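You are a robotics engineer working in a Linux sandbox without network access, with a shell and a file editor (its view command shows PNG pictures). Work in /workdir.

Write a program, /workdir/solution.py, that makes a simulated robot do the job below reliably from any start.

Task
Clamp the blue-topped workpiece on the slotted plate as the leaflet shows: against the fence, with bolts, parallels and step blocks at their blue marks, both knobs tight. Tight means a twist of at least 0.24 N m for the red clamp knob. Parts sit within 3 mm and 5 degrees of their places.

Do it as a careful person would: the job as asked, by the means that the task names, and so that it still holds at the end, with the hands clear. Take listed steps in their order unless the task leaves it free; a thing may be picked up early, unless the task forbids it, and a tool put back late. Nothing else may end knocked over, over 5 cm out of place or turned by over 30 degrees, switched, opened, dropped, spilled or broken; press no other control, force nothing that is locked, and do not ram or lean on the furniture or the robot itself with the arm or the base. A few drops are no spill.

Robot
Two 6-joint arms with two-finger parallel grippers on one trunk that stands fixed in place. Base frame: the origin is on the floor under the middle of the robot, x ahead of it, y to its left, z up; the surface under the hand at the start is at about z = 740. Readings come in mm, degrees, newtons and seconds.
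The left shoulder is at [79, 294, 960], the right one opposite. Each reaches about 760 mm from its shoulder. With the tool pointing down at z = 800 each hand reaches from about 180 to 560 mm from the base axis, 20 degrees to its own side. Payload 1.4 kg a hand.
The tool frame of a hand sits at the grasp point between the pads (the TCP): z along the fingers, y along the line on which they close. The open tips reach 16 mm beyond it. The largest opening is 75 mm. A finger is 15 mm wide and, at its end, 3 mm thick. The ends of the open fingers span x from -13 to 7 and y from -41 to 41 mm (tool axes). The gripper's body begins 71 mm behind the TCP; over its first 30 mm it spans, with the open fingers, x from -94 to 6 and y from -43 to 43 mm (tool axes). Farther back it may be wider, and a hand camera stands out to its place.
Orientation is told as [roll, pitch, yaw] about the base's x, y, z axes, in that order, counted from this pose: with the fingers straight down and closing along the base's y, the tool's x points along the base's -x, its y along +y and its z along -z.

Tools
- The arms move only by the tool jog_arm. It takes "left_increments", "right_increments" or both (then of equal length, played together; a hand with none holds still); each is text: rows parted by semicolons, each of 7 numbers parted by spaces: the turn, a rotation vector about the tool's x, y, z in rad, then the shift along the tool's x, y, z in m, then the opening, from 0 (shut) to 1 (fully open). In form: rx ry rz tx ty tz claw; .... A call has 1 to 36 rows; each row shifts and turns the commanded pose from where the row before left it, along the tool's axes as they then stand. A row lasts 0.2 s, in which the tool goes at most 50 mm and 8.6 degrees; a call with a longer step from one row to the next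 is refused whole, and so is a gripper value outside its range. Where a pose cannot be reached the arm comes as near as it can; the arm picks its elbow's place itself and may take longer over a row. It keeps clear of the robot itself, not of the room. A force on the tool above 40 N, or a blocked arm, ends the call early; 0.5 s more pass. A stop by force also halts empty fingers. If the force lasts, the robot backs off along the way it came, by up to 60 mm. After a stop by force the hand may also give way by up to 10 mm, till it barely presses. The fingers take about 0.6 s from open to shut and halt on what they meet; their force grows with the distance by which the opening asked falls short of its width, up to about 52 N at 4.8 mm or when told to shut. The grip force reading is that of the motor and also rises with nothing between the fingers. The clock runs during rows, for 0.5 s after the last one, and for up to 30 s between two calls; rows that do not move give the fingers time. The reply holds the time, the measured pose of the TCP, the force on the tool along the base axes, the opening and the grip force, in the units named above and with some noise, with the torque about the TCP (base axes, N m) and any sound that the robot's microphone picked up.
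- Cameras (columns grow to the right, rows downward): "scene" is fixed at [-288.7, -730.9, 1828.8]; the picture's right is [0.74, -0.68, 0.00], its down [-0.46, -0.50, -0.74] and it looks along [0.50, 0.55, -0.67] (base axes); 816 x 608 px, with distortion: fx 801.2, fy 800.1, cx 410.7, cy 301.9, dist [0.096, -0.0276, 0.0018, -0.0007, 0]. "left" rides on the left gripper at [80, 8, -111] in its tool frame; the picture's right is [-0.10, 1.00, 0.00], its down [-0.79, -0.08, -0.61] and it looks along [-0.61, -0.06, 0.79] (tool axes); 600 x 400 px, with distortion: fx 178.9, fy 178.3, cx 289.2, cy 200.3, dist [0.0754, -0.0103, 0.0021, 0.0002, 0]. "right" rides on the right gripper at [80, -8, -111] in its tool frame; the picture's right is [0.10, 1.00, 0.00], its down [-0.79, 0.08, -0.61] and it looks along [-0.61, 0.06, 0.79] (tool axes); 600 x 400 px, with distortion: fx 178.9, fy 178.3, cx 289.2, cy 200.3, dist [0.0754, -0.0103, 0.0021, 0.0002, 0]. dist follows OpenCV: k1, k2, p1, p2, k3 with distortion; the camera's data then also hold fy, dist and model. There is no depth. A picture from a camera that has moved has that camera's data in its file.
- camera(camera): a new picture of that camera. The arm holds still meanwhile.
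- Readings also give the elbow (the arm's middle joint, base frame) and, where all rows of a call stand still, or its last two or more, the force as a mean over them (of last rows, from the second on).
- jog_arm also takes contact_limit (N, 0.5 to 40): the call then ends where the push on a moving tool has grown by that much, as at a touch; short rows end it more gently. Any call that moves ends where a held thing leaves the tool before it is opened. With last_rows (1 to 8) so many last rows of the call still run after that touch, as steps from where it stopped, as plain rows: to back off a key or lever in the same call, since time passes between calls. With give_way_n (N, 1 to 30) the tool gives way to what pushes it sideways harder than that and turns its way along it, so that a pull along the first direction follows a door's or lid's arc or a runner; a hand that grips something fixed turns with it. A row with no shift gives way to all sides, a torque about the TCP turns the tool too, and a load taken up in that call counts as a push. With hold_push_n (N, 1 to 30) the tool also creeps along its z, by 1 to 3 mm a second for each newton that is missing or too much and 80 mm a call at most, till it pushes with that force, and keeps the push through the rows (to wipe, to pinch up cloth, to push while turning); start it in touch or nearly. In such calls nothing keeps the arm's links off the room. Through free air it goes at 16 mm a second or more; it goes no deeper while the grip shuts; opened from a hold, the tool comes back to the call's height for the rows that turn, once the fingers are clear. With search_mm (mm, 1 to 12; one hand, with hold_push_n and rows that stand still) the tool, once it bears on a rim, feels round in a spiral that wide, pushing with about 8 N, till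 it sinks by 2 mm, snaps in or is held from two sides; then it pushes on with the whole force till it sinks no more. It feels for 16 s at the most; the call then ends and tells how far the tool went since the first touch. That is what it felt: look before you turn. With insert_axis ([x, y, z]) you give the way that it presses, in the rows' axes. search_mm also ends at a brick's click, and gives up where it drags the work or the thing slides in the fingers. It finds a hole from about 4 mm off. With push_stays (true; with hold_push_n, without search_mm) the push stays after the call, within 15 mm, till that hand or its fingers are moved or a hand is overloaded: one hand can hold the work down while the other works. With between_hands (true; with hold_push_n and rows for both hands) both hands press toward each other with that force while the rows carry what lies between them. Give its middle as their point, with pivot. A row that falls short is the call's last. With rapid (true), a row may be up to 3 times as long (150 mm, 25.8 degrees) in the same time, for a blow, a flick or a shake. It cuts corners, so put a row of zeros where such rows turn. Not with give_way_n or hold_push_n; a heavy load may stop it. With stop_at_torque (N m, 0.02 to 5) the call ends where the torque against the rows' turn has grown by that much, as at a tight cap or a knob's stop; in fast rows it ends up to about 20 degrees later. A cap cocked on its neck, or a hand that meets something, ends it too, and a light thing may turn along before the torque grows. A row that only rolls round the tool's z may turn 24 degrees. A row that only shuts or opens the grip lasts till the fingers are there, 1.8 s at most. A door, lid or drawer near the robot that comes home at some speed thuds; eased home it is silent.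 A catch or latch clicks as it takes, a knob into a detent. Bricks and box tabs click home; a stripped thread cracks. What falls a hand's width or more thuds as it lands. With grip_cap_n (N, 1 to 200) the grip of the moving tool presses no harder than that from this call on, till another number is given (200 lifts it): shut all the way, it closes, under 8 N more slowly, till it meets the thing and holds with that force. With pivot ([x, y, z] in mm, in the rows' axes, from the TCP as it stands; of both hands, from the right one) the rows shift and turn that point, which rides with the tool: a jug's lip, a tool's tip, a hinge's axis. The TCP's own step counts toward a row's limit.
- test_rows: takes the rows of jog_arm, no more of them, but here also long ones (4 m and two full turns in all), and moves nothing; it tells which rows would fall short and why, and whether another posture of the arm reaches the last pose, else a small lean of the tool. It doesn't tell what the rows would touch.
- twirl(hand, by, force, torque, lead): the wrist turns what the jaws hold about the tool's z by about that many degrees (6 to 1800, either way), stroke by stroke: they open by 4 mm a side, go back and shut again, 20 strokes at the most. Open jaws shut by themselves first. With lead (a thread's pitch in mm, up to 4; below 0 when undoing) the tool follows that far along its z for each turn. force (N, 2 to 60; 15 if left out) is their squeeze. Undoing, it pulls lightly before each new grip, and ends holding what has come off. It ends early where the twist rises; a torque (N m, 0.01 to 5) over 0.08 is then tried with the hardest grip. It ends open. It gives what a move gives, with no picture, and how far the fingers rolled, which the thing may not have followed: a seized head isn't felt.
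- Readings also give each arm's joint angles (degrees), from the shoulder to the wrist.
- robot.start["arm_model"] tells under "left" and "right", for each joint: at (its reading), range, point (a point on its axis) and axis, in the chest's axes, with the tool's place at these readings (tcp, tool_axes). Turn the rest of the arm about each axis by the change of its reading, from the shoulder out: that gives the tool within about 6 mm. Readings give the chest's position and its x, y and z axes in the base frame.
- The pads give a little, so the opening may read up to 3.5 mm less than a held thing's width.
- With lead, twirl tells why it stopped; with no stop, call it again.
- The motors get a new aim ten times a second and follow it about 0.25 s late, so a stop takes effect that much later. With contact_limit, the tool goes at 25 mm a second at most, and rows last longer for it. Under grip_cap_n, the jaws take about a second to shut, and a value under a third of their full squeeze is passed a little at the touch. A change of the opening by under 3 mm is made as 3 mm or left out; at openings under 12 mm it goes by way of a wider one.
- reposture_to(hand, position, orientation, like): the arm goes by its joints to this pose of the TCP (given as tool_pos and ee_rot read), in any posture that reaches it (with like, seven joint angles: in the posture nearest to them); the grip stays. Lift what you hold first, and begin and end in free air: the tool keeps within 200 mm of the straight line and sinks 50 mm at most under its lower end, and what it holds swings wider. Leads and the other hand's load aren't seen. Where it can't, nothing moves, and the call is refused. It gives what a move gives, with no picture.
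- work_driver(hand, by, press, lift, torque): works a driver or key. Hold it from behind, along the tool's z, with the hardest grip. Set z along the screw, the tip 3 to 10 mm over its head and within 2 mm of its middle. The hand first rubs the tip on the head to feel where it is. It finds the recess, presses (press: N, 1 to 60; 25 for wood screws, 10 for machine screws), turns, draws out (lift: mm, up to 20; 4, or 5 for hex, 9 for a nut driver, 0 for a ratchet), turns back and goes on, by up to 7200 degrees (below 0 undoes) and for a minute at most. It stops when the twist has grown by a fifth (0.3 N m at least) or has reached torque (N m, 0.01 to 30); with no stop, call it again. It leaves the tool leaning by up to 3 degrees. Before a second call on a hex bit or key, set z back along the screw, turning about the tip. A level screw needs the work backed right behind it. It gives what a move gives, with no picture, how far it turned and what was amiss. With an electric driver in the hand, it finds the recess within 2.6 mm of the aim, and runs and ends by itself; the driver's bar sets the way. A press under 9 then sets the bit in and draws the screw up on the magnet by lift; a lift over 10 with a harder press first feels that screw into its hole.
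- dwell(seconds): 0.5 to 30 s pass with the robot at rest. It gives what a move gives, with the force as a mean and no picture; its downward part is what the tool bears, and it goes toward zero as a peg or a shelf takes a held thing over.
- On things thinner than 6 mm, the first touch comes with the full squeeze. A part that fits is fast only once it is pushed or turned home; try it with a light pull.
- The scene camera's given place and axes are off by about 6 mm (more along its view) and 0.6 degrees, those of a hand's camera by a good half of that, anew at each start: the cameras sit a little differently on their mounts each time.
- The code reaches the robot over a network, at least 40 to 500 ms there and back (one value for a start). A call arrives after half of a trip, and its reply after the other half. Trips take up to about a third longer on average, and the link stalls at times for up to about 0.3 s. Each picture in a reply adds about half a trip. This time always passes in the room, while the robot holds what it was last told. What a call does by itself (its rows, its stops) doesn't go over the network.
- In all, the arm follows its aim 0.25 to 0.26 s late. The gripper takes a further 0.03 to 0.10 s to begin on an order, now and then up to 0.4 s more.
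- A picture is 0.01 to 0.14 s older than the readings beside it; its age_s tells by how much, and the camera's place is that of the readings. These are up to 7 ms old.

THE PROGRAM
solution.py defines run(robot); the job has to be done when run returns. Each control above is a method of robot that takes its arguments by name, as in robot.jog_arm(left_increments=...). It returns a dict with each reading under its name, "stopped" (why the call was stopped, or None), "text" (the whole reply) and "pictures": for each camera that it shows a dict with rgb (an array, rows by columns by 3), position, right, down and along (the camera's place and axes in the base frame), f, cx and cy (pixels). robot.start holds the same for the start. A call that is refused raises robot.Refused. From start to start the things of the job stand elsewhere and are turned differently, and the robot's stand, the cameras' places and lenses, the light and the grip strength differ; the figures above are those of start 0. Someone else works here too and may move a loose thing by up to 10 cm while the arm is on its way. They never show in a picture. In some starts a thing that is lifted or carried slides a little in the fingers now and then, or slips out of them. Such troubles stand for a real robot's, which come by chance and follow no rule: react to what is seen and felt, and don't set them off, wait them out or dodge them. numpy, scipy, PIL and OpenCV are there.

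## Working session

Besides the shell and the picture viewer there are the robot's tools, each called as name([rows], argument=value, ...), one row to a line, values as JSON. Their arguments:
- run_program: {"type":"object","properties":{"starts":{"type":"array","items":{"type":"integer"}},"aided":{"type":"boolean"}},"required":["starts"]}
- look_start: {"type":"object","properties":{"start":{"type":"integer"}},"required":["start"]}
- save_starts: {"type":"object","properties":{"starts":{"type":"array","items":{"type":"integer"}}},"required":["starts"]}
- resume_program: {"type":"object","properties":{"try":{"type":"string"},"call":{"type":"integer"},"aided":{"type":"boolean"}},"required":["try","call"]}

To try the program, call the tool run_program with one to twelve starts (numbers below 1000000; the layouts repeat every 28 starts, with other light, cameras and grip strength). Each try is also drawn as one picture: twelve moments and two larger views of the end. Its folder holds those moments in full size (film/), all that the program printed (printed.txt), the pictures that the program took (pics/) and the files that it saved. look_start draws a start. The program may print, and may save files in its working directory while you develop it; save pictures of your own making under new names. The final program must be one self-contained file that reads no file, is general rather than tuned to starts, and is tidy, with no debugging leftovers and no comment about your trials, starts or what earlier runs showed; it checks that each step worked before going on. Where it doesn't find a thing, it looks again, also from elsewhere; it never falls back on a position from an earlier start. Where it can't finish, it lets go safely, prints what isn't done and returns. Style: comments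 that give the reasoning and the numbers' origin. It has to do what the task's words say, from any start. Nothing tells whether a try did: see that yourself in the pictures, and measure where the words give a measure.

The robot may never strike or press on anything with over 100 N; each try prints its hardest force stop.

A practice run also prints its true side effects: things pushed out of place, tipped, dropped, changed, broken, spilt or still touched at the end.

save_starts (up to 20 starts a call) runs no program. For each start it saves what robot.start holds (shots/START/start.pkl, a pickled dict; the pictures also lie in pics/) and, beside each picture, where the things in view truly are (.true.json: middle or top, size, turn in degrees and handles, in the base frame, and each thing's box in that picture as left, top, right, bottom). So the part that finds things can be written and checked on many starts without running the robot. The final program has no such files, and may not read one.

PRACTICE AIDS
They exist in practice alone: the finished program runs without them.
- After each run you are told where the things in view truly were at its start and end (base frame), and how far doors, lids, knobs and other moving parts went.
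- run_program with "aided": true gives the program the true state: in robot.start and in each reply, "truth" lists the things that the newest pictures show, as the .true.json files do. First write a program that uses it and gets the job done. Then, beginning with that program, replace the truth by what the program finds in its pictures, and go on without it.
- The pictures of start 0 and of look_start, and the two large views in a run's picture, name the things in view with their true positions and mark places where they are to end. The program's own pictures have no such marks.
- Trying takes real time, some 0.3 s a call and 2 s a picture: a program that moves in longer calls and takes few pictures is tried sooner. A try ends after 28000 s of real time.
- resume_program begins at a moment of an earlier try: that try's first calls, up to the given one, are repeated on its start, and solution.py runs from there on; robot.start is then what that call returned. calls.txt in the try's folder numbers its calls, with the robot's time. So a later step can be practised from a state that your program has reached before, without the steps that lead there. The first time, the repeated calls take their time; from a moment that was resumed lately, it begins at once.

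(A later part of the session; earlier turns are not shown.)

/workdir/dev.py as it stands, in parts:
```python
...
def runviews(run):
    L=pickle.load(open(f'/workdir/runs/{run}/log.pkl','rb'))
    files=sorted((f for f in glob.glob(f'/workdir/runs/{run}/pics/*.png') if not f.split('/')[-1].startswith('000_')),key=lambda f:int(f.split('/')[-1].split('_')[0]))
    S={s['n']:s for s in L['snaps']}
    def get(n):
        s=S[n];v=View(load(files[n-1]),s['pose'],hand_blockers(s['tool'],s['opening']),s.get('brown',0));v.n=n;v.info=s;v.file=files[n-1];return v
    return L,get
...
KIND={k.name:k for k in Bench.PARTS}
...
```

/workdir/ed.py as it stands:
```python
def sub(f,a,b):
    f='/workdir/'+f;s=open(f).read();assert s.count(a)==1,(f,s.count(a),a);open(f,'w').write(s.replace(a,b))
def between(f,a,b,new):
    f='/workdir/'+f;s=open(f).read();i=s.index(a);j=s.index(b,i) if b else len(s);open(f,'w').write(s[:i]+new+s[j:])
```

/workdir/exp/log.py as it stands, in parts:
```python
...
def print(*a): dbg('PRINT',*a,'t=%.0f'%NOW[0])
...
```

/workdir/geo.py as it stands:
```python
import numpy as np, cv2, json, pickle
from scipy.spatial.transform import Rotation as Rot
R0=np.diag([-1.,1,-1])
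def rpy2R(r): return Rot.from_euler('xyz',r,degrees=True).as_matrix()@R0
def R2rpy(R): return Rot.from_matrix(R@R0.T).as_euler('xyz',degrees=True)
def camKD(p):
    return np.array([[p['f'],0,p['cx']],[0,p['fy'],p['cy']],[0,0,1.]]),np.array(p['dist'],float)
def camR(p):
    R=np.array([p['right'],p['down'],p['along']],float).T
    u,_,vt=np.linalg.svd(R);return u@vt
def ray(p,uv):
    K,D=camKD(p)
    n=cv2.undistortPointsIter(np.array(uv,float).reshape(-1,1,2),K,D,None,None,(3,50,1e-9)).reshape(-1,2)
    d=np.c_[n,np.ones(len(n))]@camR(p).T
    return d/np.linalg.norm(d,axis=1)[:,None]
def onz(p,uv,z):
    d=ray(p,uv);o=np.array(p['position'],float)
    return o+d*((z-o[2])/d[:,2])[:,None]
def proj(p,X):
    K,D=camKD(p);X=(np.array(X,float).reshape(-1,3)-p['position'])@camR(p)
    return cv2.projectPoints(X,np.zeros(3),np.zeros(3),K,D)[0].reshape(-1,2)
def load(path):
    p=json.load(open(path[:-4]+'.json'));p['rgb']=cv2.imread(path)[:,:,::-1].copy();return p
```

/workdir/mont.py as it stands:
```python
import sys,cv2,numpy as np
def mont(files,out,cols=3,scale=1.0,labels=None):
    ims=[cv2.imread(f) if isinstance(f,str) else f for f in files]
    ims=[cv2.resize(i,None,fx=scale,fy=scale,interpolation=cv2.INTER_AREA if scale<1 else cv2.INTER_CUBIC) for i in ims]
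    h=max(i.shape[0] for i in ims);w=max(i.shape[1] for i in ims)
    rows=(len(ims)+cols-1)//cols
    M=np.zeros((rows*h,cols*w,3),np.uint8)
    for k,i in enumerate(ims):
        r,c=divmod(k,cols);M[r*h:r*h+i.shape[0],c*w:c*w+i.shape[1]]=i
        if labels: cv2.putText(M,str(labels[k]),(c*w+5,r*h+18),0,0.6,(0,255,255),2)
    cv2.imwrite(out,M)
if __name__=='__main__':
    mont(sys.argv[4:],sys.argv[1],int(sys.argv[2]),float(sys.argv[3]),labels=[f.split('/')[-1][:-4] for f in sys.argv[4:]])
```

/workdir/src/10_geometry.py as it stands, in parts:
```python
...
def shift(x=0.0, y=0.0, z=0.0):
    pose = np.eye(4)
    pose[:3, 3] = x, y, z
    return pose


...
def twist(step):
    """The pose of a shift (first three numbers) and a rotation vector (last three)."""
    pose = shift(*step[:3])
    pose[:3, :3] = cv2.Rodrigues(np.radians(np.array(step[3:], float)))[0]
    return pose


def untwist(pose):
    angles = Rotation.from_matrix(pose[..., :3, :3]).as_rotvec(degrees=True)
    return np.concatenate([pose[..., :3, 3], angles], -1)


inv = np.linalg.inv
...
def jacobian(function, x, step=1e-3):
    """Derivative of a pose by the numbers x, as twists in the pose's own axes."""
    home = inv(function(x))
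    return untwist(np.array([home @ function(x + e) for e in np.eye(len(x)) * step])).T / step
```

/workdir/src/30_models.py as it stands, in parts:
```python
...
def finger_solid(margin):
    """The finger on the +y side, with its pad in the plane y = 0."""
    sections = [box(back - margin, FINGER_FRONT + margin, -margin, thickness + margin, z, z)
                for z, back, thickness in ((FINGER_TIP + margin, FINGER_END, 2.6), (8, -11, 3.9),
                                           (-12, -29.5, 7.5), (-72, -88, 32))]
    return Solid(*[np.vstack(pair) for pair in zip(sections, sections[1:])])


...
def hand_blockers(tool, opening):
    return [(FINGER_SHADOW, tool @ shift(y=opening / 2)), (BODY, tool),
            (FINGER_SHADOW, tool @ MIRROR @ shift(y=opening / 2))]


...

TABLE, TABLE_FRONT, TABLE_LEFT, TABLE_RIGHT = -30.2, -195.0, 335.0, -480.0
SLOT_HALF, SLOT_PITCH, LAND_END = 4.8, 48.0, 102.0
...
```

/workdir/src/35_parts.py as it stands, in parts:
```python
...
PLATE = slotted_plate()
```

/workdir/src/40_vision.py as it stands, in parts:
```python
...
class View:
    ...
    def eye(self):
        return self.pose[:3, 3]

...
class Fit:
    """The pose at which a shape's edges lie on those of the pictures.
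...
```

```bash
cd /workdir && cat src/45_finder.py | sed -n 1,140p; ls runs | tail -8; cat sv.py; cat dev.py
```

```text
# ---------------------------------------------------------------- finding things

def level_grid(x, y, cell, height):
    x, y = np.meshgrid(np.arange(*x, cell), np.arange(*y, cell), indexing="ij")
    return np.stack([x, y, np.full(x.shape, height)], -1).astype(float)


def mosaic(views, points, paint, others=()):
    """Mean paint at a sheet of points, the nearer views weighing more, and the total weight."""
    total, weight = np.zeros((2,) + points.shape[:2], np.float32)
    for view in views:
        distance = norm(points - view.eye, axis=-1)
        near = distance[::2, ::2] < 480  # every other cell will do for what is hidden
        near[near] = view.sees(points[::2, ::2][near], others)
        near = cv2.resize(np.uint8(near), distance.shape[::-1], interpolation=cv2.INTER_NEAREST)
        share = near * (200 / distance) ** 2
        total += share * view.painted(points, paint)
        weight += share
    return total / np.maximum(weight, 1e-6), weight


def pattern_poses(image, points, pattern, headings):
    """For each heading the pose where a flat pattern(x, y) best fits the image; best first."""
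    cell = points[1, 0, 0] - points[0, 0, 0]
    sheet = level_grid((-240, 241), (-240, 241), cell, 0)
    found = []
    for heading in headings:
        x, y, _ = np.moveaxis(apply(turn(Z, -heading), sheet), -1, 0)
        match = cv2.filter2D(image, -1, pattern(x, y).astype(np.float32),
                             borderType=cv2.BORDER_CONSTANT)
        best = np.unravel_index(match.argmax(), match.shape)
        found.append((match[best], shift(*points[best]) @ turn(Z, heading)))
    return [pose for _, pose in sorted(found, key=lambda item: -item[0])]


def plate_guesses(view):
    """Likely poses of the plate, from its pattern of red slots and pockets in a bright frame."""
    def pattern(x, y):
        x, y = abs(x), abs(y)
        sunk = (y > LAND_END) | (x < SLOT_HALF) | (abs(x - SLOT_PITCH) < SLOT_HALF)
        return (2.5 * (sunk & (x < RIM_X) & (y < RIM_Y))
                - ((x < RIM_X + RIM_WIDTH) & (y < RIM_Y + RIM_WIDTH)))

    points = level_grid((-260, 300), (-400, 400), 2.5, 0)
    red, weight = mosaic([view], points, lambda red, blue, light: red)
    red = np.where(weight > 0, red - np.median(red[weight > 0]), 0).clip(-0.3, 0.3)
    return pattern_poses(red, points, pattern, range(-24, 25, 4))[:4]


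def table_brown(views):
    """The table's colour in a camera, from the strip that runs round the plate."""
    points = level_grid((-160, 190), (-200, 300), 8, TABLE).reshape(-1, 3)
    colours = [view.colours(view.project(points[view.sees(points, [(PLATE, np.eye(4))])])[None])[0]
               for view in views]
    return np.median(log_colour(np.vstack(colours)), 0)


def flat_doubt(pose, sideways, heading, height=0.5, lean=0.2):
    """A basis for Fit, for something that lies on a level surface."""
    return np.kron(np.eye(2), pose[:3, :3].T) * [sideways, sideways, height, lean, lean, heading]


def best_fit(views, shape, guesses, basis):
    fits = [Fit(views, shape, guess, basis) for guess in guesses]
    return max(fits, key=lambda fit: fit.support * min(fit.count, 300))


def pale_outline(views, height, margin, headings):
    """The pose of something paler than the table; margin(x, y) is the distance outside its edge."""
    def pattern(x, y):
        distance = margin(x, y)
        return -np.sign(distance) * (abs(distance) < 9)

    points = level_grid((TABLE_FRONT, 300), (TABLE_RIGHT, TABLE_LEFT), 3, height)
    light, weight = mosaic(views, points, lambda red, blue, light: light, [(PLATE, np.eye(4))])
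    seen = (weight > 0).astype(np.float32)
    around = cv2.GaussianBlur(light, (0, 0), 4) / (cv2.GaussianBlur(seen, (0, 0), 4) + 1e-6)
    # Clipping lets a long faint edge count for more than a short glaring one.
    return pattern_poses(seen * (light - around).clip(-0.08, 0.08), points, pattern, headings)[0]


def find_board(views):
    best = pale_outline(views, TABLE + 8, lambda x, y: np.maximum(abs(x) - 150, abs(y) - 62),
                        range(-90, 90, 3)) @ shift(z=-8)
    return best_fit(views, BOARD, best @ turns(2), flat_doubt(best, 3, 1.5))


def find_leaflet(views):
    """The leaflet's pose, from the foot of its 436 mm wide sheet."""
    return pale_outline(views, TABLE, lambda x, y: np.where(x < 15, np.maximum(-x, abs(y) - 218), 99),
                        range(-12, 13))


def stencil(pieces, size):
    """The cells that convex pieces (corners counted in cells from the middle) cover, and a band
    round them."""
    inside = np.zeros((size, size), np.uint8)
    for piece in pieces:
        corners = ((piece + size // 2) * 16).astype(np.int32)
        cv2.fillConvexPoly(inside, cv2.convexHull(corners), 1, shift=4)
    band = cv2.dilate(inside, np.ones((7, 7), np.uint8)) - inside
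    return inside.astype(np.float32), band.astype(np.float32)


def template(inside, band):
    return inside / (inside.sum() + 1) - band / (band.sum() + 1)


class Window:
    """How much of a paint one view shows on a small screen that stands at `centre` and faces it."""

    SIZE = 72

    def __init__(self, view, centre, half, paint, others):
        self.eye, self.centre, self.cell = view.eye, centre, 2 * half / self.SIZE
        self.ahead = unit(centre - view.eye)
        right = unit(np.cross(view.pose[:3, 1], self.ahead))
        self.axes = np.array([right, np.cross(self.ahead, right)])
        steps = (np.indices((self.SIZE,) * 2)[::-1].transpose(1, 2, 0) - self.SIZE // 2) * self.cell
        points = centre + steps @ self.axes
        # Only what is well in front of the screen can hide the part.
        nearer = points[::2, ::2].reshape(-1, 3)
        nearer = nearer + 0.4 * half * unit(view.eye - nearer)
        coarse = view.sees(nearer, others).reshape(self.SIZE // 2, -1)
        self.open = np.kron(coarse, np.ones((2, 2))).astype(np.float32)
        self.paint = view.painted(points, paint)

    def silhouette(self, pieces, pose):
        rays = [apply(pose, piece) - self.eye for piece in pieces]
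        scale = norm(self.centre - self.eye) / self.cell
        return stencil([scale * r @ self.axes.T / (r @ self.ahead)[:, None] for r in rays], self.SIZE)

    def contrast(self, pieces, pose):
        """Paint inside the silhouette less paint around it, and the share that is in sight."""
        inside, band = self.silhouette(pieces, pose)
        seen = [(area * self.open).sum() + 1 for area in (inside, band)]
        means = [(area * self.open * self.paint).sum() / n for area, n in zip((inside, band), seen)]
        return means[0] - means[1], (seen[0] - 1) / (inside.sum() + 1)
017_start44
017_start53
017_start9
018_start7
019_start0
019_start7
020_start0
020_start7
# usage: sv.py run half what n...   what: kind name (zoom on the nearest known thing/load), overlays all known things
from dev import *
run,half,what=sys.argv[1],float(sys.argv[2]),sys.argv[3]
L,get=runviews(run);ims=[]
for n in map(int,sys.argv[4:]):
    v=get(n);s=v.info;items=[(KIND[k].solid,p) for k,p in s['things'] if p is not None]
    if s['load']: items.append((KIND[s['load']].solid,s['tool']@s['hold']))
    c=[KIND[k].middle(p) for k,p in s['things'] if p is not None and k.startswith(what)]
    if what=='load': p=KIND[s['load']].middle(s['tool']@s['hold'])
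    elif what=='tcp': p=s['tool'][:3,3]
    elif ',' in what: p=np.array(eval(what),float)
    else: p=min(c,key=lambda m:norm(m-s['tool'][:3,3]))
    if half==0: ims.append(full(v));continue
    ims+=[label(zoom(v,p,half,380)[0],n),over(v,p,half,items,380,items)]
tile(ims,4 if half else 3)
import glob,pickle,json,time,sys
exec(compile(''.join(open(f).read() for f in sorted(glob.glob('/workdir/src/*.py'))),'src','exec'))
from geo import load
from mont import mont
np.set_printoptions(precision=2,suppress=True,linewidth=200)
def draw(view,items,crop=None,k=4,others=(),raw=False):
    """items: [(shape,pose)]; returns BGR crop around the first item"""
    P=[]
    for shape,pose in items:
        rows,out=shape.edges(apply(inv(pose),view.eye[None])[0]);p=apply(pose,rows[:,:3]);s=view.sees(p,others);P.append((view.project(p[s]),out[s]))
    if crop is None or np.isscalar(crop):
        u=P[0][0] if len(P[0][0]) else np.array([[300,200.]]);c=(u.min(0)+u.max(0))/2;r=crop or max(30,(u.max(0)-u.min(0)).max()/2+12)
        k=k if crop else 200/r;crop=(c[0]-r,c[1]-r,c[0]+r,c[1]+r)
    M=np.array([[k,0,-crop[0]*k],[0,k,-crop[1]*k]],float)
    im=cv2.warpAffine(view.rgb,M,(int((crop[2]-crop[0])*k),int((crop[3]-crop[1])*k)),flags=cv2.INTER_CUBIC).clip(0,255)
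    im=(255*(im/255)**.75).astype('u1')[:,:,::-1].copy()
    if not raw:
      for u,out in P:
        for x,o in zip(u*k+M[:,2],out): cv2.circle(im,tuple(int(v*16) for v in x),12,(0,255,0) if o else (0,255,255),-1,cv2.LINE_AA,4)
    return im
def runviews(run):
    L=pickle.load(open(f'/workdir/runs/{run}/log.pkl','rb'))
    files=sorted((f for f in glob.glob(f'/workdir/runs/{run}/pics/*.png') if not f.split('/')[-1].startswith('000_')),key=lambda f:int(f.split('/')[-1].split('_')[0]))
    S={s['n']:s for s in L['snaps']}
    def get(n):
        s=S[n];v=View(load(files[n-1]),s['pose'],hand_blockers(s['tool'],s['opening']),s.get('brown',0));v.n=n;v.info=s;v.file=files[n-1];return v
    return L,get
def zoom(v,p,half,out=400,up=True):
    """virtual upright pinhole view centred on world point p, covering +-half mm"""
    z=unit(p-v.eye);x=unit(np.cross(z,[0,0,1.]));y=np.cross(z,x);g=(np.arange(out)-out/2+.5)/out*2*half
    P=p+g[None,:,None]*x+g[:,None,None]*y
    im=cv2.remap(v.rgb,v.project(P).astype('f4'),None,cv2.INTER_CUBIC).clip(0,255)
    def to(Q):
        d=Q-v.eye;d=d/(d@z)[:,None]*((p-v.eye)@z);return np.c_[d@x,d@y]/(2*half)*out+out/2-.5
    return (255*(im/255)**.75).astype('u1')[:,:,::-1].copy(),to
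def over(v,p,half,items,out=400,others=()):
    im,to=zoom(v,p,half,out)
    for shape,pose in items:
        rows,o=shape.edges(apply(inv(pose),v.eye[None])[0]);P=apply(pose,rows[:,:3]);s=v.sees(P,others)
        for x,k in zip(to(P[s]),o[s]): cv2.circle(im,tuple(int(a*16) for a in x),14,(0,255,0) if k else (0,255,255),-1,cv2.LINE_AA,4)
    return im
def plane(v,o,ex,ey,rx,ry,k=10,tick=5):
    """rectify onto the plane o+a*ex+b*ey (b up), with ticks"""
    a=np.arange(rx[0],rx[1],1/k)+.5/k;b=np.arange(ry[1],ry[0],-1/k)-.5/k
    P=np.array(o,float)+a[None,:,None]*np.array(ex,float)+b[:,None,None]*np.array(ey,float)
    im=cv2.remap(v.rgb,v.project(P).astype('f4'),None,cv2.INTER_CUBIC).clip(0,255)
    im=(255*(im/255)**.6).astype('u1')[:,:,::-1].copy()
    for x in np.arange(np.ceil(rx[0]/tick)*tick,rx[1],tick):
        for y in np.arange(np.ceil(ry[0]/tick)*tick,ry[1],tick):
            c=(int((x-rx[0])*k),int((ry[1]-y)*k));cv2.drawMarker(im,c,(0,255,255) if x and y else (0,0,255),cv2.MARKER_CROSS,5,1)
        if x%(2*tick)==0: cv2.putText(im,'%g'%x,(int((x-rx[0])*k)-6,im.shape[0]-3),0,.4,(0,255,0),1)
    for y in np.arange(np.ceil(ry[0]/tick)*tick,ry[1],tick): cv2.putText(im,'%g'%y,(0,int((ry[1]-y)*k)+4),0,.4,(0,255,0),1)
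    return im

KIND={k.name:k for k in Bench.PARTS}
def tile(ims,cols,name='tmp/t.png'):
    h=max(i.shape[0] for i in ims);w=max(i.shape[1] for i in ims);rows=-(-len(ims)//cols);o=np.zeros((rows*h,cols*w,3),'u1')
    for k,i in enumerate(ims): o[k//cols*h:k//cols*h+i.shape[0],k%cols*w:k%cols*w+i.shape[1]]=i
    cv2.imwrite('/workdir/'+name,o)
def label(im,t): cv2.putText(im,str(t),(4,14),0,.5,(255,255,0),1);return im
def full(v): return label((255*(v.rgb/255)**.75).astype('u1')[:,:,::-1].copy(),v.n)
```

View /workdir/start0/pics/000_scene.png

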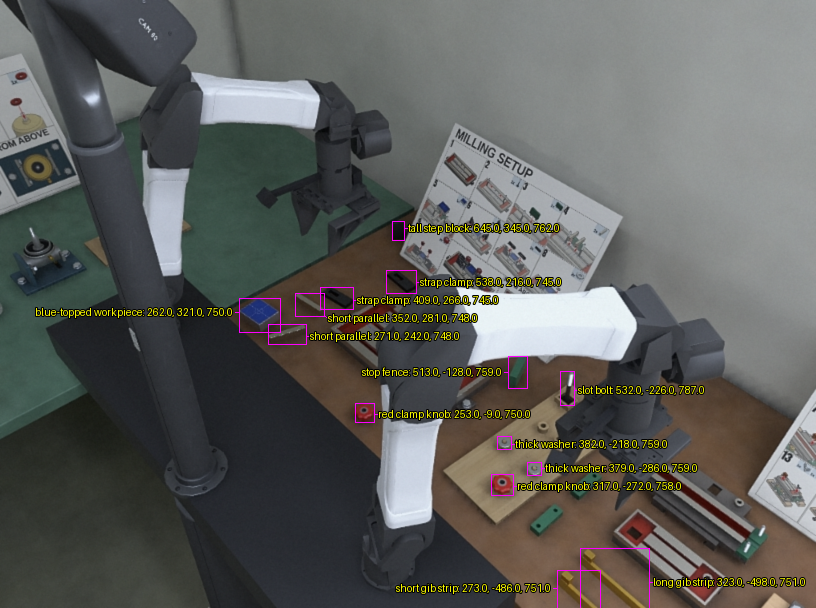

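```bash
cd /workdir && export OMP_NUM_THREADS=1 && python - <<'E'
from ed import *
sub('src/30_models.py',"FINGER_FRONT + margin, -margin, thickness + margin, z, z)","FINGER_FRONT + margin, 0, thickness + margin, z, z)")
sub('src/30_models.py',"-30.2, -195.0","-30.0, -195.0")
E
cat > t_load.py <<'E'
from dev import *
PM=np.array([0,0,8.])
for run in sys.argv[2:]:
    L,get=runviews(run)
    for s in L['snaps']:
        if not s['load'] or not s['load'].startswith(sys.argv[1]): continue
        v=get(s['n']);k=KIND[s['load']]
        w=min((p.width for p in k.pinches),key=lambda w:abs(w-1.4-s['opening']))
        v.blockers=hand_blockers(s['tool'],w+0.4)
        others=[(PLATE,np.eye(4))]+[(KIND[n].solid,p) for n,p in s['things'] if p is not None]
        out=[]
        for sp in ([0.7,0.4,0.5,1,1,1.5],[4,0.5,4,1.5,6,4]):
            pad=shift(*PM);basis=jacobian(lambda x: pad@twist(x*sp)@inv(pad)@s['hold'],np.zeros(6))
            f=Fit([v],k.solid,s['tool']@s['hold'],basis,others)
            out.append('s=%.2f n=%3d e=%3.0f %s'%(f.support,f.count,f.support*f.count,untwist(inv(pad)@inv(s['tool'])@f.pose@inv(s['hold'])@pad).round(1)))
        print(s['n'],k.name[:5],*out)
E
python t_load.py bolt 020_start0 020_start7 | cut -c1-150
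```

```text
31 bolt s=0.18 n= 84 e= 16 [ 0.3 -0.4 -0.   0.3  0.6  0.5] s=0.34 n= 75 e= 25 [-3.9 -0.1  1.  -0.9 -0.9  1.1]
32 bolt s=0.35 n= 75 e= 26 [ 0.3  0.4  0.  -0.9  0.6 -0.4] s=0.39 n= 79 e= 31 [ 1.4  0.3  1.4 -0.9  6.9 -2.3]
33 bolt s=0.36 n= 77 e= 28 [ 1.1  0.4  0.2 -0.9  1.6 -0.5] s=0.53 n= 80 e= 42 [ 1.3 -0.4  1.6  2.   6.8  4. ]
38 bolt s=0.58 n= 77 e= 45 [-0.9  0.  -0.2  0.6 -0.3 -0. ] s=0.61 n= 77 e= 47 [-2.2 -0.2  1.3  0.5  0.4  1.4]
39 bolt s=0.47 n= 76 e= 36 [0.  0.3 0.1 0.5 0.1 0.4] s=0.48 n= 76 e= 36 [-0.6  0.2  1.   0.4  0.6  1. ]
40 bolt s=0.46 n= 56 e= 26 [0.1 0.2 0.1 0.5 0.2 0.1] s=0.43 n= 57 e= 25 [-0.9  0.3  2.6 -0.3  2.6 -1. ]
41 bolt s=0.54 n= 77 e= 42 [-0.1  0.3  0.1  0.6 -0.2  0.4] s=0.58 n= 77 e= 44 [-1.1  0.3  4.   0.6 -1.9  1.5]
46 bolt s=0.60 n= 77 e= 46 [-0.7  0.2 -0.   1.  -0.4 -0. ] s=0.64 n= 77 e= 50 [-2.6 -0.   2.5  0.8  0.7 -0.1]
47 bolt s=0.43 n= 78 e= 34 [ 0.   0.2  0.1  0.1 -0.1 -0. ] s=0.42 n= 78 e= 33 [-1.   0.1  1.6 -0.3  0.7 -1. ]
48 bolt s=0.35 n= 77 e= 27 [ 0.2  0.1  0.1  0.4  0.1 -0.1] s=0.35 n= 77 e= 27 [ 0.   0.   0.6  0.4  0.5 -0.5]
49 bolt s=0.63 n= 77 e= 48 [-0.1  0.2  0.1  0.5 -0.2 -0.2] s=0.65 n= 77 e= 50 [-1.4  0.1  2.   0.4  0.7 -0. ]
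54 bolt s=0.64 n= 80 e= 51 [-0.2  0.2  0.1  0.9 -0.4 -0.1] s=0.56 n= 80 e= 45 [-2.8 -0.1  0.8  0.3  3.9  0.3]
55 bolt s=0.47 n= 81 e= 38 [-0.1  0.2  0.   0.4  0.1  0.3] s=0.48 n= 81 e= 39 [-1.4 -0.   2.1  0.2  1.   1. ]
56 bolt s=0.39 n= 81 e= 32 [ 0.2  0.2  0.1  0.6  0.2 -0.1] s=0.40 n= 82 e= 33 [-0.9  0.   1.9  0.4  0.9 -0.3]
57 bolt s=0.43 n= 61 e= 26 [ 0.2  0.1  0.1  0.6 -0.  -0. ] s=0.45 n= 61 e= 27 [-0.7  0.   1.6  0.5  0.8 -0.3]
58 bolt s=0.65 n= 79 e= 51 [-0.   0.3  0.2  0.7 -0.3 -0.1] s=0.70 n= 81 e= 57 [-2.2 -0.   3.3  0.4  1.2  0.2]
31 bolt s=0.50 n= 86 e= 43 [ 0.4 -0.5  0.1 -1.7  1.2  0.3] s=0.59 n= 77 e= 46 [-1.8 -0.6 -0.4 -2.2 -5.8 -1.4]
32 bolt s=0.34 n= 82 e= 28 [ 0.4 -0.5  0.2 -1.8  0.7  0.5] s=0.42 n= 83 e= 35 [-1.6 -0.5  3.6 -1.4  3.1  0.7]
33 bolt s=0.42 n= 81 e= 34 [-0.2 -0.7  0.  -1.7  0.1  0.5] s=0.44 n= 81 e= 36 [-2.  -0.5  2.9 -1.8  0.8  0.3]
34 bolt s=0.35 n= 73 e= 26 [ 0.  -0.7  0.2 -1.8 -0.3  0.3] s=0.37 n= 61 e= 23 [-1.1 -0.6  2.  -1.9  0.7 -0. ]
35 bolt s=0.34 n= 70 e= 24 [-0.1 -0.7  0.  -1.5  0.5  0.5] s=0.37 n= 61 e= 23 [-0.8 -0.7  1.7 -1.8  0.7  0.4]
36 bolt s=0.49 n= 81 e= 40 [-0.2 -0.6  0.  -1.2  0.4  0.4] s=0.57 n= 81 e= 46 [-1.9 -0.7  3.  -1.6  1.2  0.2]
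41 bolt s=0.71 n= 79 e= 56 [-0.6  0.  -0.1 -0.2 -0.3 -0.1] s=0.73 n= 79 e= 58 [-1.5  0.1  1.  -0.1  0.3 -0.7]
42 bolt s=0.47 n= 78 e= 37 [-0.2 -0.2  0.   0.  -0.2  0. ] s=0.46 n= 77 e= 36 [-1.1 -0.5  1.4 -0.5  0.3 -0.5]
43 bolt s=0.39 n= 77 e= 30 [-0.1 -0.5  0.1 -0.9 -0.2 -0.3] s=0.40 n= 77 e= 30 [-1.2 -0.4  1.7 -0.8  0.4 -1. ]
44 bolt s=0.45 n= 57 e= 26 [-0.  -0.4  0.1 -1.  -0.2 -0.2] s=0.44 n= 57 e= 25 [-0.4 -0.4  0.6 -1.  -0.1 -1. ]
45 bolt s=0.47 n= 57 e= 27 [-0.  -0.4  0.1 -1.  -0.3 -0.3] s=0.46 n= 57 e= 26 [-0.4 -0.5  0.7 -1.  -0.1 -0.9]
46 bolt s=0.40 n= 58 e= 23 [-0.  -0.3  0.1 -0.8 -0.2 -0.1] s=0.40 n= 57 e= 23 [-0.3 -0.4  0.5 -0.9 -0.1 -0.3]
47 bolt s=0.49 n= 74 e= 37 [ 0.  -0.4  0.1 -1.  -0.2 -0.3] s=0.46 n= 67 e= 31 [-0.6 -0.4  1.  -1.   0.1 -0.9]
48 bolt s=0.48 n= 53 e= 26 [-0.1 -0.5  0.1 -1.1 -0.3 -0.2] s=0.48 n= 53 e= 25 [-1.2 -0.4  1.8 -0.9  0.3 -0.9]
49 bolt s=0.49 n= 53 e= 26 [-0.1 -0.5  0.1 -0.8 -0.3 -0.2] s=0.49 n= 53 e= 26 [-1.  -0.4  1.4 -0.7  0.2 -0.8]
50 bolt s=0.49 n= 69 e= 34 [-0.1 -0.5  0.1 -0.9 -0.2 -0.4] s=0.44 n= 55 e= 24 [-0.8 -0.5  1.1 -1.   0.  -1.2]
51 bolt s=0.49 n= 54 e= 26 [-0.1 -0.5  0.1 -0.9 -0.3 -0.3] s=0.50 n= 53 e= 26 [-1.1 -0.4  1.5 -0.7  0.3 -1.1]
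52 bolt s=0.45 n= 55 e= 25 [-0.2 -0.4  0.1 -0.6 -0.2 -0.3] s=0.48 n= 54 e= 26 [-1.  -0.4  1.3 -0.8  0.2 -1.1]
53 bolt s=0.41 n= 56 e= 23 [-0.1 -0.3  0.  -0.4 -0.2 -0.2] s=0.42 n= 54 e= 23 [-1.1 -0.4  1.6 -0.9  0.2 -1. ]
54 bolt s=0.45 n= 54 e= 25 [-0.1 -0.5  0.1 -0.9 -0.3 -0.2] s=0.45 n= 54 e= 24 [-1.  -0.5  1.4 -0.9  0.1 -0.8]
55 bolt s=0.54 n= 68 e= 37 [-0.1 -0.5  0.1 -0.9 -0.3 -0.3] s=0.50 n= 55 e= 28 [-1.1 -0.5  1.6 -0.8  0.2 -1.1]
56 bolt s=0.51 n= 72 e= 36 [-0.  -0.5  0.1 -0.9 -0.2 -0.4] s=0.46 n= 61 e= 28 [-0.7 -0.4  1.1 -0.9  0.  -1.1]
57 bolt s=0.53 n= 75 e= 40 [-0.1 -0.5  0.1 -0.8 -0.3 -0.3] s=0.48 n= 58 e= 28 [-1.  -0.4  1.4 -0.8  0.1 -0.8]
58 bolt s=0.48 n= 77 e= 37 [-0.  -0.5  0.1 -0.9 -0.2 -0.4] s=0.45 n= 58 e= 26 [-1.2 -0.4  1.7 -0.7  0.3 -1.2]
59 bolt s=0.49 n= 54 e= 26 [-0.1 -0.4  0.1 -0.8 -0.4 -0.2] s=0.50 n= 53 e= 26 [-1.2 -0.4  1.6 -0.8  0.2 -0.8]
60 bolt s=0.59 n= 77 e= 45 [-0.1 -0.4  0.1 -0.9 -0.1 -0.4] s=0.63 n= 77 e= 49 [-1.6 -0.3  2.3 -0.8  0.9 -1.5]
65 bolt s=0.62 n= 80 e= 50 [-0.3 -0.4  0.1 -1.1  0.1  0.3] s=0.66 n= 80 e= 53 [-2.  -0.2  2.6 -0.9  1.3  0.6]
66 bolt s=0.53 n= 82 e= 43 [ 0.  -0.4  0.2 -1.1 -0.3 -0. ] s=0.60 n= 82 e= 49 [-2.4 -0.3  3.8 -0.6  1.   0.2]
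67 bolt s=0.49 n= 80 e= 39 [-0.1 -0.5  0.1 -0.9 -0.2  0.2] s=0.50 n= 81 e= 40 [-1.3 -0.5  2.  -0.8  0.4  0.6]
68 bolt s=0.56 n= 73 e= 41 [ 0.  -0.5  0.1 -0.9 -0.2  0.3] s=0.57 n= 76 e= 43 [-1.5 -0.3  2.  -0.5  0.9  0.7]
69 bolt s=0.56 n= 73 e= 41 [ 0.  -0.5  0.1 -0.9 -0.2  0.2] s=0.54 n= 67 e= 36 [-1.3 -0.4  1.7 -0.6  0.8  0.3]
70 bolt s=0.59 n= 72 e= 42 [ 0.1 -0.5  0.1 -1.  -0.2  0.3] s=0.57 n= 60 e= 34 [-1.1 -0.4  1.5 -0.7  0.6  0.5]
71 bolt s=0.51 n= 65 e= 33 [-0.  -0.5  0.1 -1.  -0.3  0.3] s=0.55 n= 60 e= 33 [-1.4 -0.5  2.3 -0.8  0.3  0.9]
72 bolt s=0.52 n= 63 e= 33 [-0.  -0.5  0.1 -1.1 -0.3  0.3] s=0.56 n= 59 e= 33 [-1.8 -0.4  2.7 -0.6  0.5  0.6]
73 bolt s=0.52 n= 82 e= 43 [ 0.1 -0.4  0.1 -1.1 -0.2  0.3] s=0.53 n= 60 e= 32 [-1.8 -0.5  2.5 -0.7  0.7  0.4]
74 bolt s=0.53 n= 81 e= 43 [ 0.  -0.5  0.1 -1.  -0.1  0.4] s=0.55 n= 61 e= 33 [-1.8 -0.4  2.5 -0.4  1.   0.5]
75 bolt s=0.55 n= 60 e= 33 [-0.  -0.5  0.1 -0.9 -0.3  0.1] s=0.55 n= 60 e= 33 [-1.9 -0.4  2.6 -0.4  1.   0.3]
76 bolt s=0.56 n= 58 e= 33 [-0.1 -0.5  0.2 -0.9 -0.4  0.1] s=0.57 n= 58 e= 33 [-2.1 -0.3  2.8 -0.4  1.2  0.3]
77 bolt s=0.54 n= 72 e= 39 [-0.1 -0.4  0.1 -0.7  0.   0.3] s=0.51 n= 59 e= 30 [-1.8 -0.3  2.4 -0.4  1.   0.2]
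78 bolt s=0.57 n= 73 e= 42 [-0.1 -0.5  0.1 -0.7 -0.2  0.4] s=0.55 n= 60 e= 33 [-1.7 -0.3  2.4 -0.3  1.   0.2]
79 bolt s=0.57 n= 75 e= 43 [ 0.  -0.4  0.1 -1.  -0.2  0.5] s=0.55 n= 61 e= 33 [-1.4 -0.3  1.9 -0.5  0.8  0.6]
80 bolt s=0.52 n= 59 e= 31 [-0.2 -0.4  0.1 -0.5 -0.   0.1] s=0.57 n= 58 e= 33 [-2.  -0.3  2.6 -0.2  1.   0.7]
81 bolt s=0.56 n= 59 e= 33 [-0.1 -0.4  0.1 -0.6 -0.1  0.1] s=0.59 n= 58 e= 34 [-1.9 -0.3  2.7 -0.3  1.1  0.5]
82 bolt s=0.56 n= 58 e= 32 [-0.  -0.5  0.2 -0.8 -0.3  0. ] s=0.56 n= 59 e= 33 [-2.2 -0.3  3.1 -0.3  0.8 -0.1]
83 bolt s=0.54 n= 59 e= 32 [-0.2 -0.4  0.1 -0.6 -0.1  0.1] s=0.57 n= 60 e= 34 [-1.9 -0.3  2.6 -0.3  0.9  0.4]
84 bolt s=0.58 n= 71 e= 41 [ 0.  -0.5  0.2 -0.8 -0.3  0.4] s=0.56 n= 59 e= 33 [-2.1 -0.3  3.  -0.4  0.9  0.5]
85 bolt s=0.59 n= 73 e= 43 [ 0.  -0.4  0.2 -0.9 -0.3  0.4] s=0.57 n= 60 e= 34 [-1.7 -0.3  2.5 -0.5  0.8  0.6]
86 bolt s=0.57 n= 57 e= 33 [-0.  -0.5  0.2 -0.9 -0.4  0.1] s=0.59 n= 57 e= 34 [-2.1 -0.3  3.1 -0.3  0.9  0.5]
87 bolt s=0.53 n= 64 e= 34 [ 0.1 -0.4  0.1 -1.  -0.3  0.2] s=0.54 n= 60 e= 33 [-1.8 -0.3  2.6 -0.4  0.7  0.9]
88 bolt s=0.46 n= 51 e= 23 [-0.  -0.5  0.1 -0.9 -0.4 -0.2] s=0.51 n= 48 e= 24 [-2.1 -0.3  2.4 -0.7 -0.2 -0.7]
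94 bolt s=0.35 n= 86 e= 30 [-1.1 -0.2 -0.2 -2.8 -0.9  0.7] s=0.38 n= 83 e= 31 [-1.4  0.   1.  -3.3 -2.2  1.6]
95 bolt s=0.47 n= 84 e= 39 [ 0.2  0.3 -0.  -1.2  0.2  1.2] s=0.51 n= 84 e= 43 [-0.9 -0.6 -1.2 -3.2  5.   2.4]
96 bolt s=0.48 n= 86 e= 41 [-0.  -0.  -0.  -0.3  0.   0.6] s=0.43 n= 85 e= 36 [-1.9 -0.8 -0.5 -1.9  6.1  1.1]
97 bolt s=0.39 n= 86 e= 34 [-0.  -0.   0.  -0.2  0.   0.5] s=0.39 n= 81 e= 31 [-0.4 -0.5  0.9 -3.3 -0.1  0.7]
98 bolt s=0.42 n= 86 e= 36 [-0.   0.   0.  -0.3  0.   0.7] s=0.33 n= 70 e= 23 [-1.2 -0.7  1.9 -2.8  1.3  0.6]
99 bolt s=0.40 n= 86 e= 34 [-0.  -0.   0.  -0.2  0.   0.5] s=0.34 n= 69 e= 23 [-1.  -0.7  1.7 -2.8  1.   0.7]
100 bolt s=0.44 n= 87 e= 38 [-0.   0.   0.  -0.3  0.   0.6] s=0.37 n= 70 e= 26 [-1.2 -0.7  1.9 -2.8  1.2  0.8]
101 bolt s=0.40 n= 70 e= 28 [ 0.   0.1  0.  -0.4  0.1  0.7] s=0.40 n= 62 e= 25 [-0.7 -0.6  1.3 -3.1  0.8  0.5]
102 bolt s=0.33 n= 70 e= 23 [ 0.   0.1  0.  -0.3  0.1  0.7] s=0.34 n= 62 e= 21 [-1.  -0.6  1.6 -3.   0.9  0.7]
103 bolt s=0.32 n= 75 e= 24 [-0.   0.1  0.  -0.3  0.1  0.6] s=0.33 n= 62 e= 20 [-1.  -0.6  1.5 -3.   1.   0.5]
104 bolt s=0.38 n= 68 e= 26 [-0.   0.1  0.  -0.3  0.1  0.6] s=0.37 n= 62 e= 23 [-0.9 -0.6  1.4 -3.1  0.9  0.5]
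105 bolt s=0.36 n= 67 e= 24 [-0.   0.1  0.  -0.3  0.   0.5] s=0.34 n= 59 e= 20 [-1.3 -0.7  2.6 -3.1  0.2  0.5]
106 bolt s=0.35 n= 69 e= 24 [-0.   0.1  0.  -0.4  0.   0.6] s=0.32 n= 60 e= 19 [-1.2 -0.6  2.5 -3.1  0.1  0.6]
107 bolt s=0.36 n= 69 e= 25 [-0.1  0.1  0.  -0.4  0.   0.6] s=0.34 n= 61 e= 20 [-1.  -0.6  2.1 -3.1  0.1  0.7]
108 bolt s=0.34 n= 76 e= 26 [-0.   0.1  0.  -0.3  0.   0.6] s=0.36 n= 63 e= 22 [-0.9 -0.6  1.4 -3.2  0.8  0.5]
109 bolt s=0.39 n= 83 e= 33 [-0.1  0.1 -0.  -0.3 -0.   0.6] s=0.33 n= 63 e= 21 [-1.  -0.6  2.  -3.1 -0.   0.8]
110 bolt s=0.32 n= 74 e= 24 [-0.1  0.   0.  -0.3  0.1  0.6] s=0.31 n= 69 e= 21 [-1.  -0.6  1.5 -3.1  0.9  0.7]
111 bolt s=0.33 n= 76 e= 25 [-0.1  0.   0.  -0.3  0.   0.6] s=0.32 n= 69 e= 22 [-0.9 -0.6  1.3 -3.1  0.7  0.5]
112 bolt s=0.35 n= 75 e= 26 [-0.1  0.   0.  -0.3  0.   0.5] s=0.32 n= 69 e= 22 [-0.8 -0.6  1.2 -3.1  0.7  0.5]
113 bolt s=0.37 n= 68 e= 25 [-0.1  0.1 -0.  -0.3 -0.   0.6] s=0.33 n= 61 e= 20 [-1.3 -0.6  2.5 -3.   0.   0.7]
114 bolt s=0.38 n= 74 e= 28 [-0.1  0.1 -0.  -0.3 -0.1  0.7] s=0.35 n= 61 e= 21 [-1.1 -0.6  2.2 -3.2 -0.1  0.7]
115 bolt s=0.35 n= 76 e= 27 [-0.1  0.1 -0.  -0.3 -0.   0.6] s=0.36 n= 82 e= 29 [-1.5 -0.6 -0.7 -2.4  4.8  2. ]
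116 bolt s=0.39 n= 76 e= 30 [-0.1  0.1 -0.  -0.4 -0.   0.6] s=0.34 n= 68 e= 23 [-1.2 -0.6  2.4 -3.1 -0.   0.9]
117 bolt s=0.22 n= 52 e= 12 [-0.1 -0.   0.  -0.1 -0.1  0. ] s=0.31 n= 49 e= 15 [-2.8 -0.7  3.4 -2.9 -1.   2.1]
```

```bash
cd /workdir && export OMP_NUM_THREADS=1 && python sv.py 020_start0 50 load 31 33 38 39 && sed -n '/STEP bolt/,/snap 38/p' runs/020_start0/dbg.txt | cut -c1-170 | head -60
```

```text
STEP bolt 1
    snap 27 r t=120 plate n=0 s=0.00 UNLOCKED
    snap 28 r t=126 plate n=58 s=0.90 UNLOCKED
   sightings bolt [27, 28] 0.97+0.57 [ 132. -266.   18.] | 0.38+0.28 [ 163. -258.  -14.] | 0.41+0.24 [ 134. -301.  -16.] | 0.20+0.11 [ 110. -248.  -15.]
   sightings strap [27, 28] 0.18+0.23 [ 135. -256.   12.] | 0.19+0.14 [ 137. -262.  -11.] | 0.08+0.14 [ 129. -239.   13.]
   sightings step block [27, 28] 0.21+0.14 [ 140. -266.    3.]
  inspect bolt (132.0 -265.6 -21.2 yaw 87.0 tilt 0.3) err [0.2 0.4 1. ] yaw -0 cpu 25
 pick bolt right cost 1.7 w 8 tilt 15 q [  8.  53.  72.  45.  80. -34.] hold [   5.    0.   38.  -64. -153.    8.] to (0.0 43.0 -13.5 yaw 90.0 tilt 0.0)
     grip 23.7 -> 24.0
    snap 29 r t=132 plate n=1074 s=0.82 [-0.4 -1.3  1.   0.  -0.1  0.1]
     sight c=0.88 s=0.42 n=94
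   track bolt (131.6 -265.1 -21.2 yaw 87.2 tilt 0.3) moved [ 0.6  0.4 -0.1 -0.  -0.   0.2] err [-0.2  0.9  1. ] yaw 0
    snap 30 r t=134 plate n=1049 s=0.82 [-0.3 -0.7  0.1 -0.  -0.1  0. ]
     sight c=0.90 s=0.38 n=93
   track bolt (131.5 -265.0 -21.4 yaw 87.4 tilt 0.2) moved [ 0.   0.1 -0.1 -0.   0.   0.2] err [-0.4  1.   0.8] yaw 0
     settle 1 [-0.41  0.07  0.7  -0.23 -0.01  0.29] ()
     settle 1 [ 0.33  0.71 -0.49 -0.21  0.25 -0.02] ()
     grip 0.0 -> 6.6
    snap 31 r t=144 plate n=901 s=0.77 [ 0.2 -0.9 -0.3 -0.1 -0.  -0. ]
     load s=0.19 n=13 [-0.2 -0.  -0.   0.1 -0.2 -0.1] d2=0
     load s=0.54 n=10 [-1.6  0.2 -1.3 -1.3 -7.7 -0.4] d2=323
   see_load SLID (134.2 -259.6 -18.7 yaw 88.8 tilt 7.6) err [-0.8  1.2  3.2] yaw 3
    snap 32 r t=150 plate n=745 s=0.87 [-0.2  0.5 -0.   0.  -0.   0.1]
     load s=0.21 n=34 [-0.2 -0.2 -0.  -0.1 -0.3  0.7] d2=2
     load s=0.28 n=41 [ 0.8  0.2  1.3 -0.6  6.8 -2.1] d2=222
PRINT bolt: a bolt does not sit in the fingers as it should t=150
     grip 0.0 -> 6.6
    snap 33 r t=158 plate n=756 s=0.85 [ 0.2  0.9  0.1  0.1 -0.1 -0. ]
     grip 19.0 -> 18.6
    snap 34 r t=171 plate n=761 s=0.91 [ 0.8 -0.3  0.2 -0.  -0.  -0.1]
    snap 35 r t=177 plate n=805 s=0.85 [-0.3  0.6 -0.2  0.2  0.1  0.1]
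   sightings bolt [34, 35] 1.11+0.49 [-133. -121.    9.] | 0.49+0.23 [-106. -139.  -26.] | 0.30+0.10 [-157. -143.  -23.] | 0.20+0.12 [-167. -120.  -22.]
   sightings strap [34, 35] 0.22+0.22 [-130. -125.  -21.] | 0.22+0.28 [-112. -134.  -20.] | 0.24+0.07 [-138. -110.  -26.] | 0.11+0.12 [-134. -138.    5.]
   sightings step block [34, 35] 0.27+0.07 [-125. -116.   -8.] | 0.23+0.09 [-113. -119.  -24.]
  inspect bolt (-132.6 -121.4 -29.7 yaw 26.3 tilt 0.0) err [0.4 0.6 0.5] yaw 3 cpu 29
 pick bolt left cost 1.5 w 8 tilt 0 q [58. 53. 73. 52. 89. 40.] hold [  0.  -0.  40. 166. -69.  -0.] to (0.0 43.0 -13.5 yaw -90.0 tilt 0.0)
     grip 23.7 -> 23.7
    snap 36 l t=193 plate n=818 s=0.83 [-1.  -0.7 -0.  -0.2  0.2 -0.1]
     sight c=0.98 s=0.61 n=122
   track bolt (-133.1 -121.7 -29.8 yaw 25.8 tilt 0.1) moved [-0.6 -0.1 -0.  -0.   0.1 -0.5] err [-0.1  0.3  0.4] yaw 3
    snap 37 l t=195 plate n=828 s=0.84 [-0.7  0.1  0.4 -0.   0.1 -0.1]
     sight c=0.99 s=0.69 n=122
   track bolt (-133.3 -122.0 -29.8 yaw 25.0 tilt 0.1) moved [-0.3 -0.2 -0.1 -0.   0.1 -0.8] err [-0.2  0.1  0.4] yaw 2
     settle 1 [-1.05  0.5   0.6   0.12 -0.1  -0.88] ()
     settle 1 [ 0.44  0.14  0.3  -0.04 -0.19  0.09] ()
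     grip 0.0 -> 6.3
    snap 38 l t=204 plate n=560 s=0.87 [-0.4 -0.4  0.  -0.  -0.  -0.1]
```

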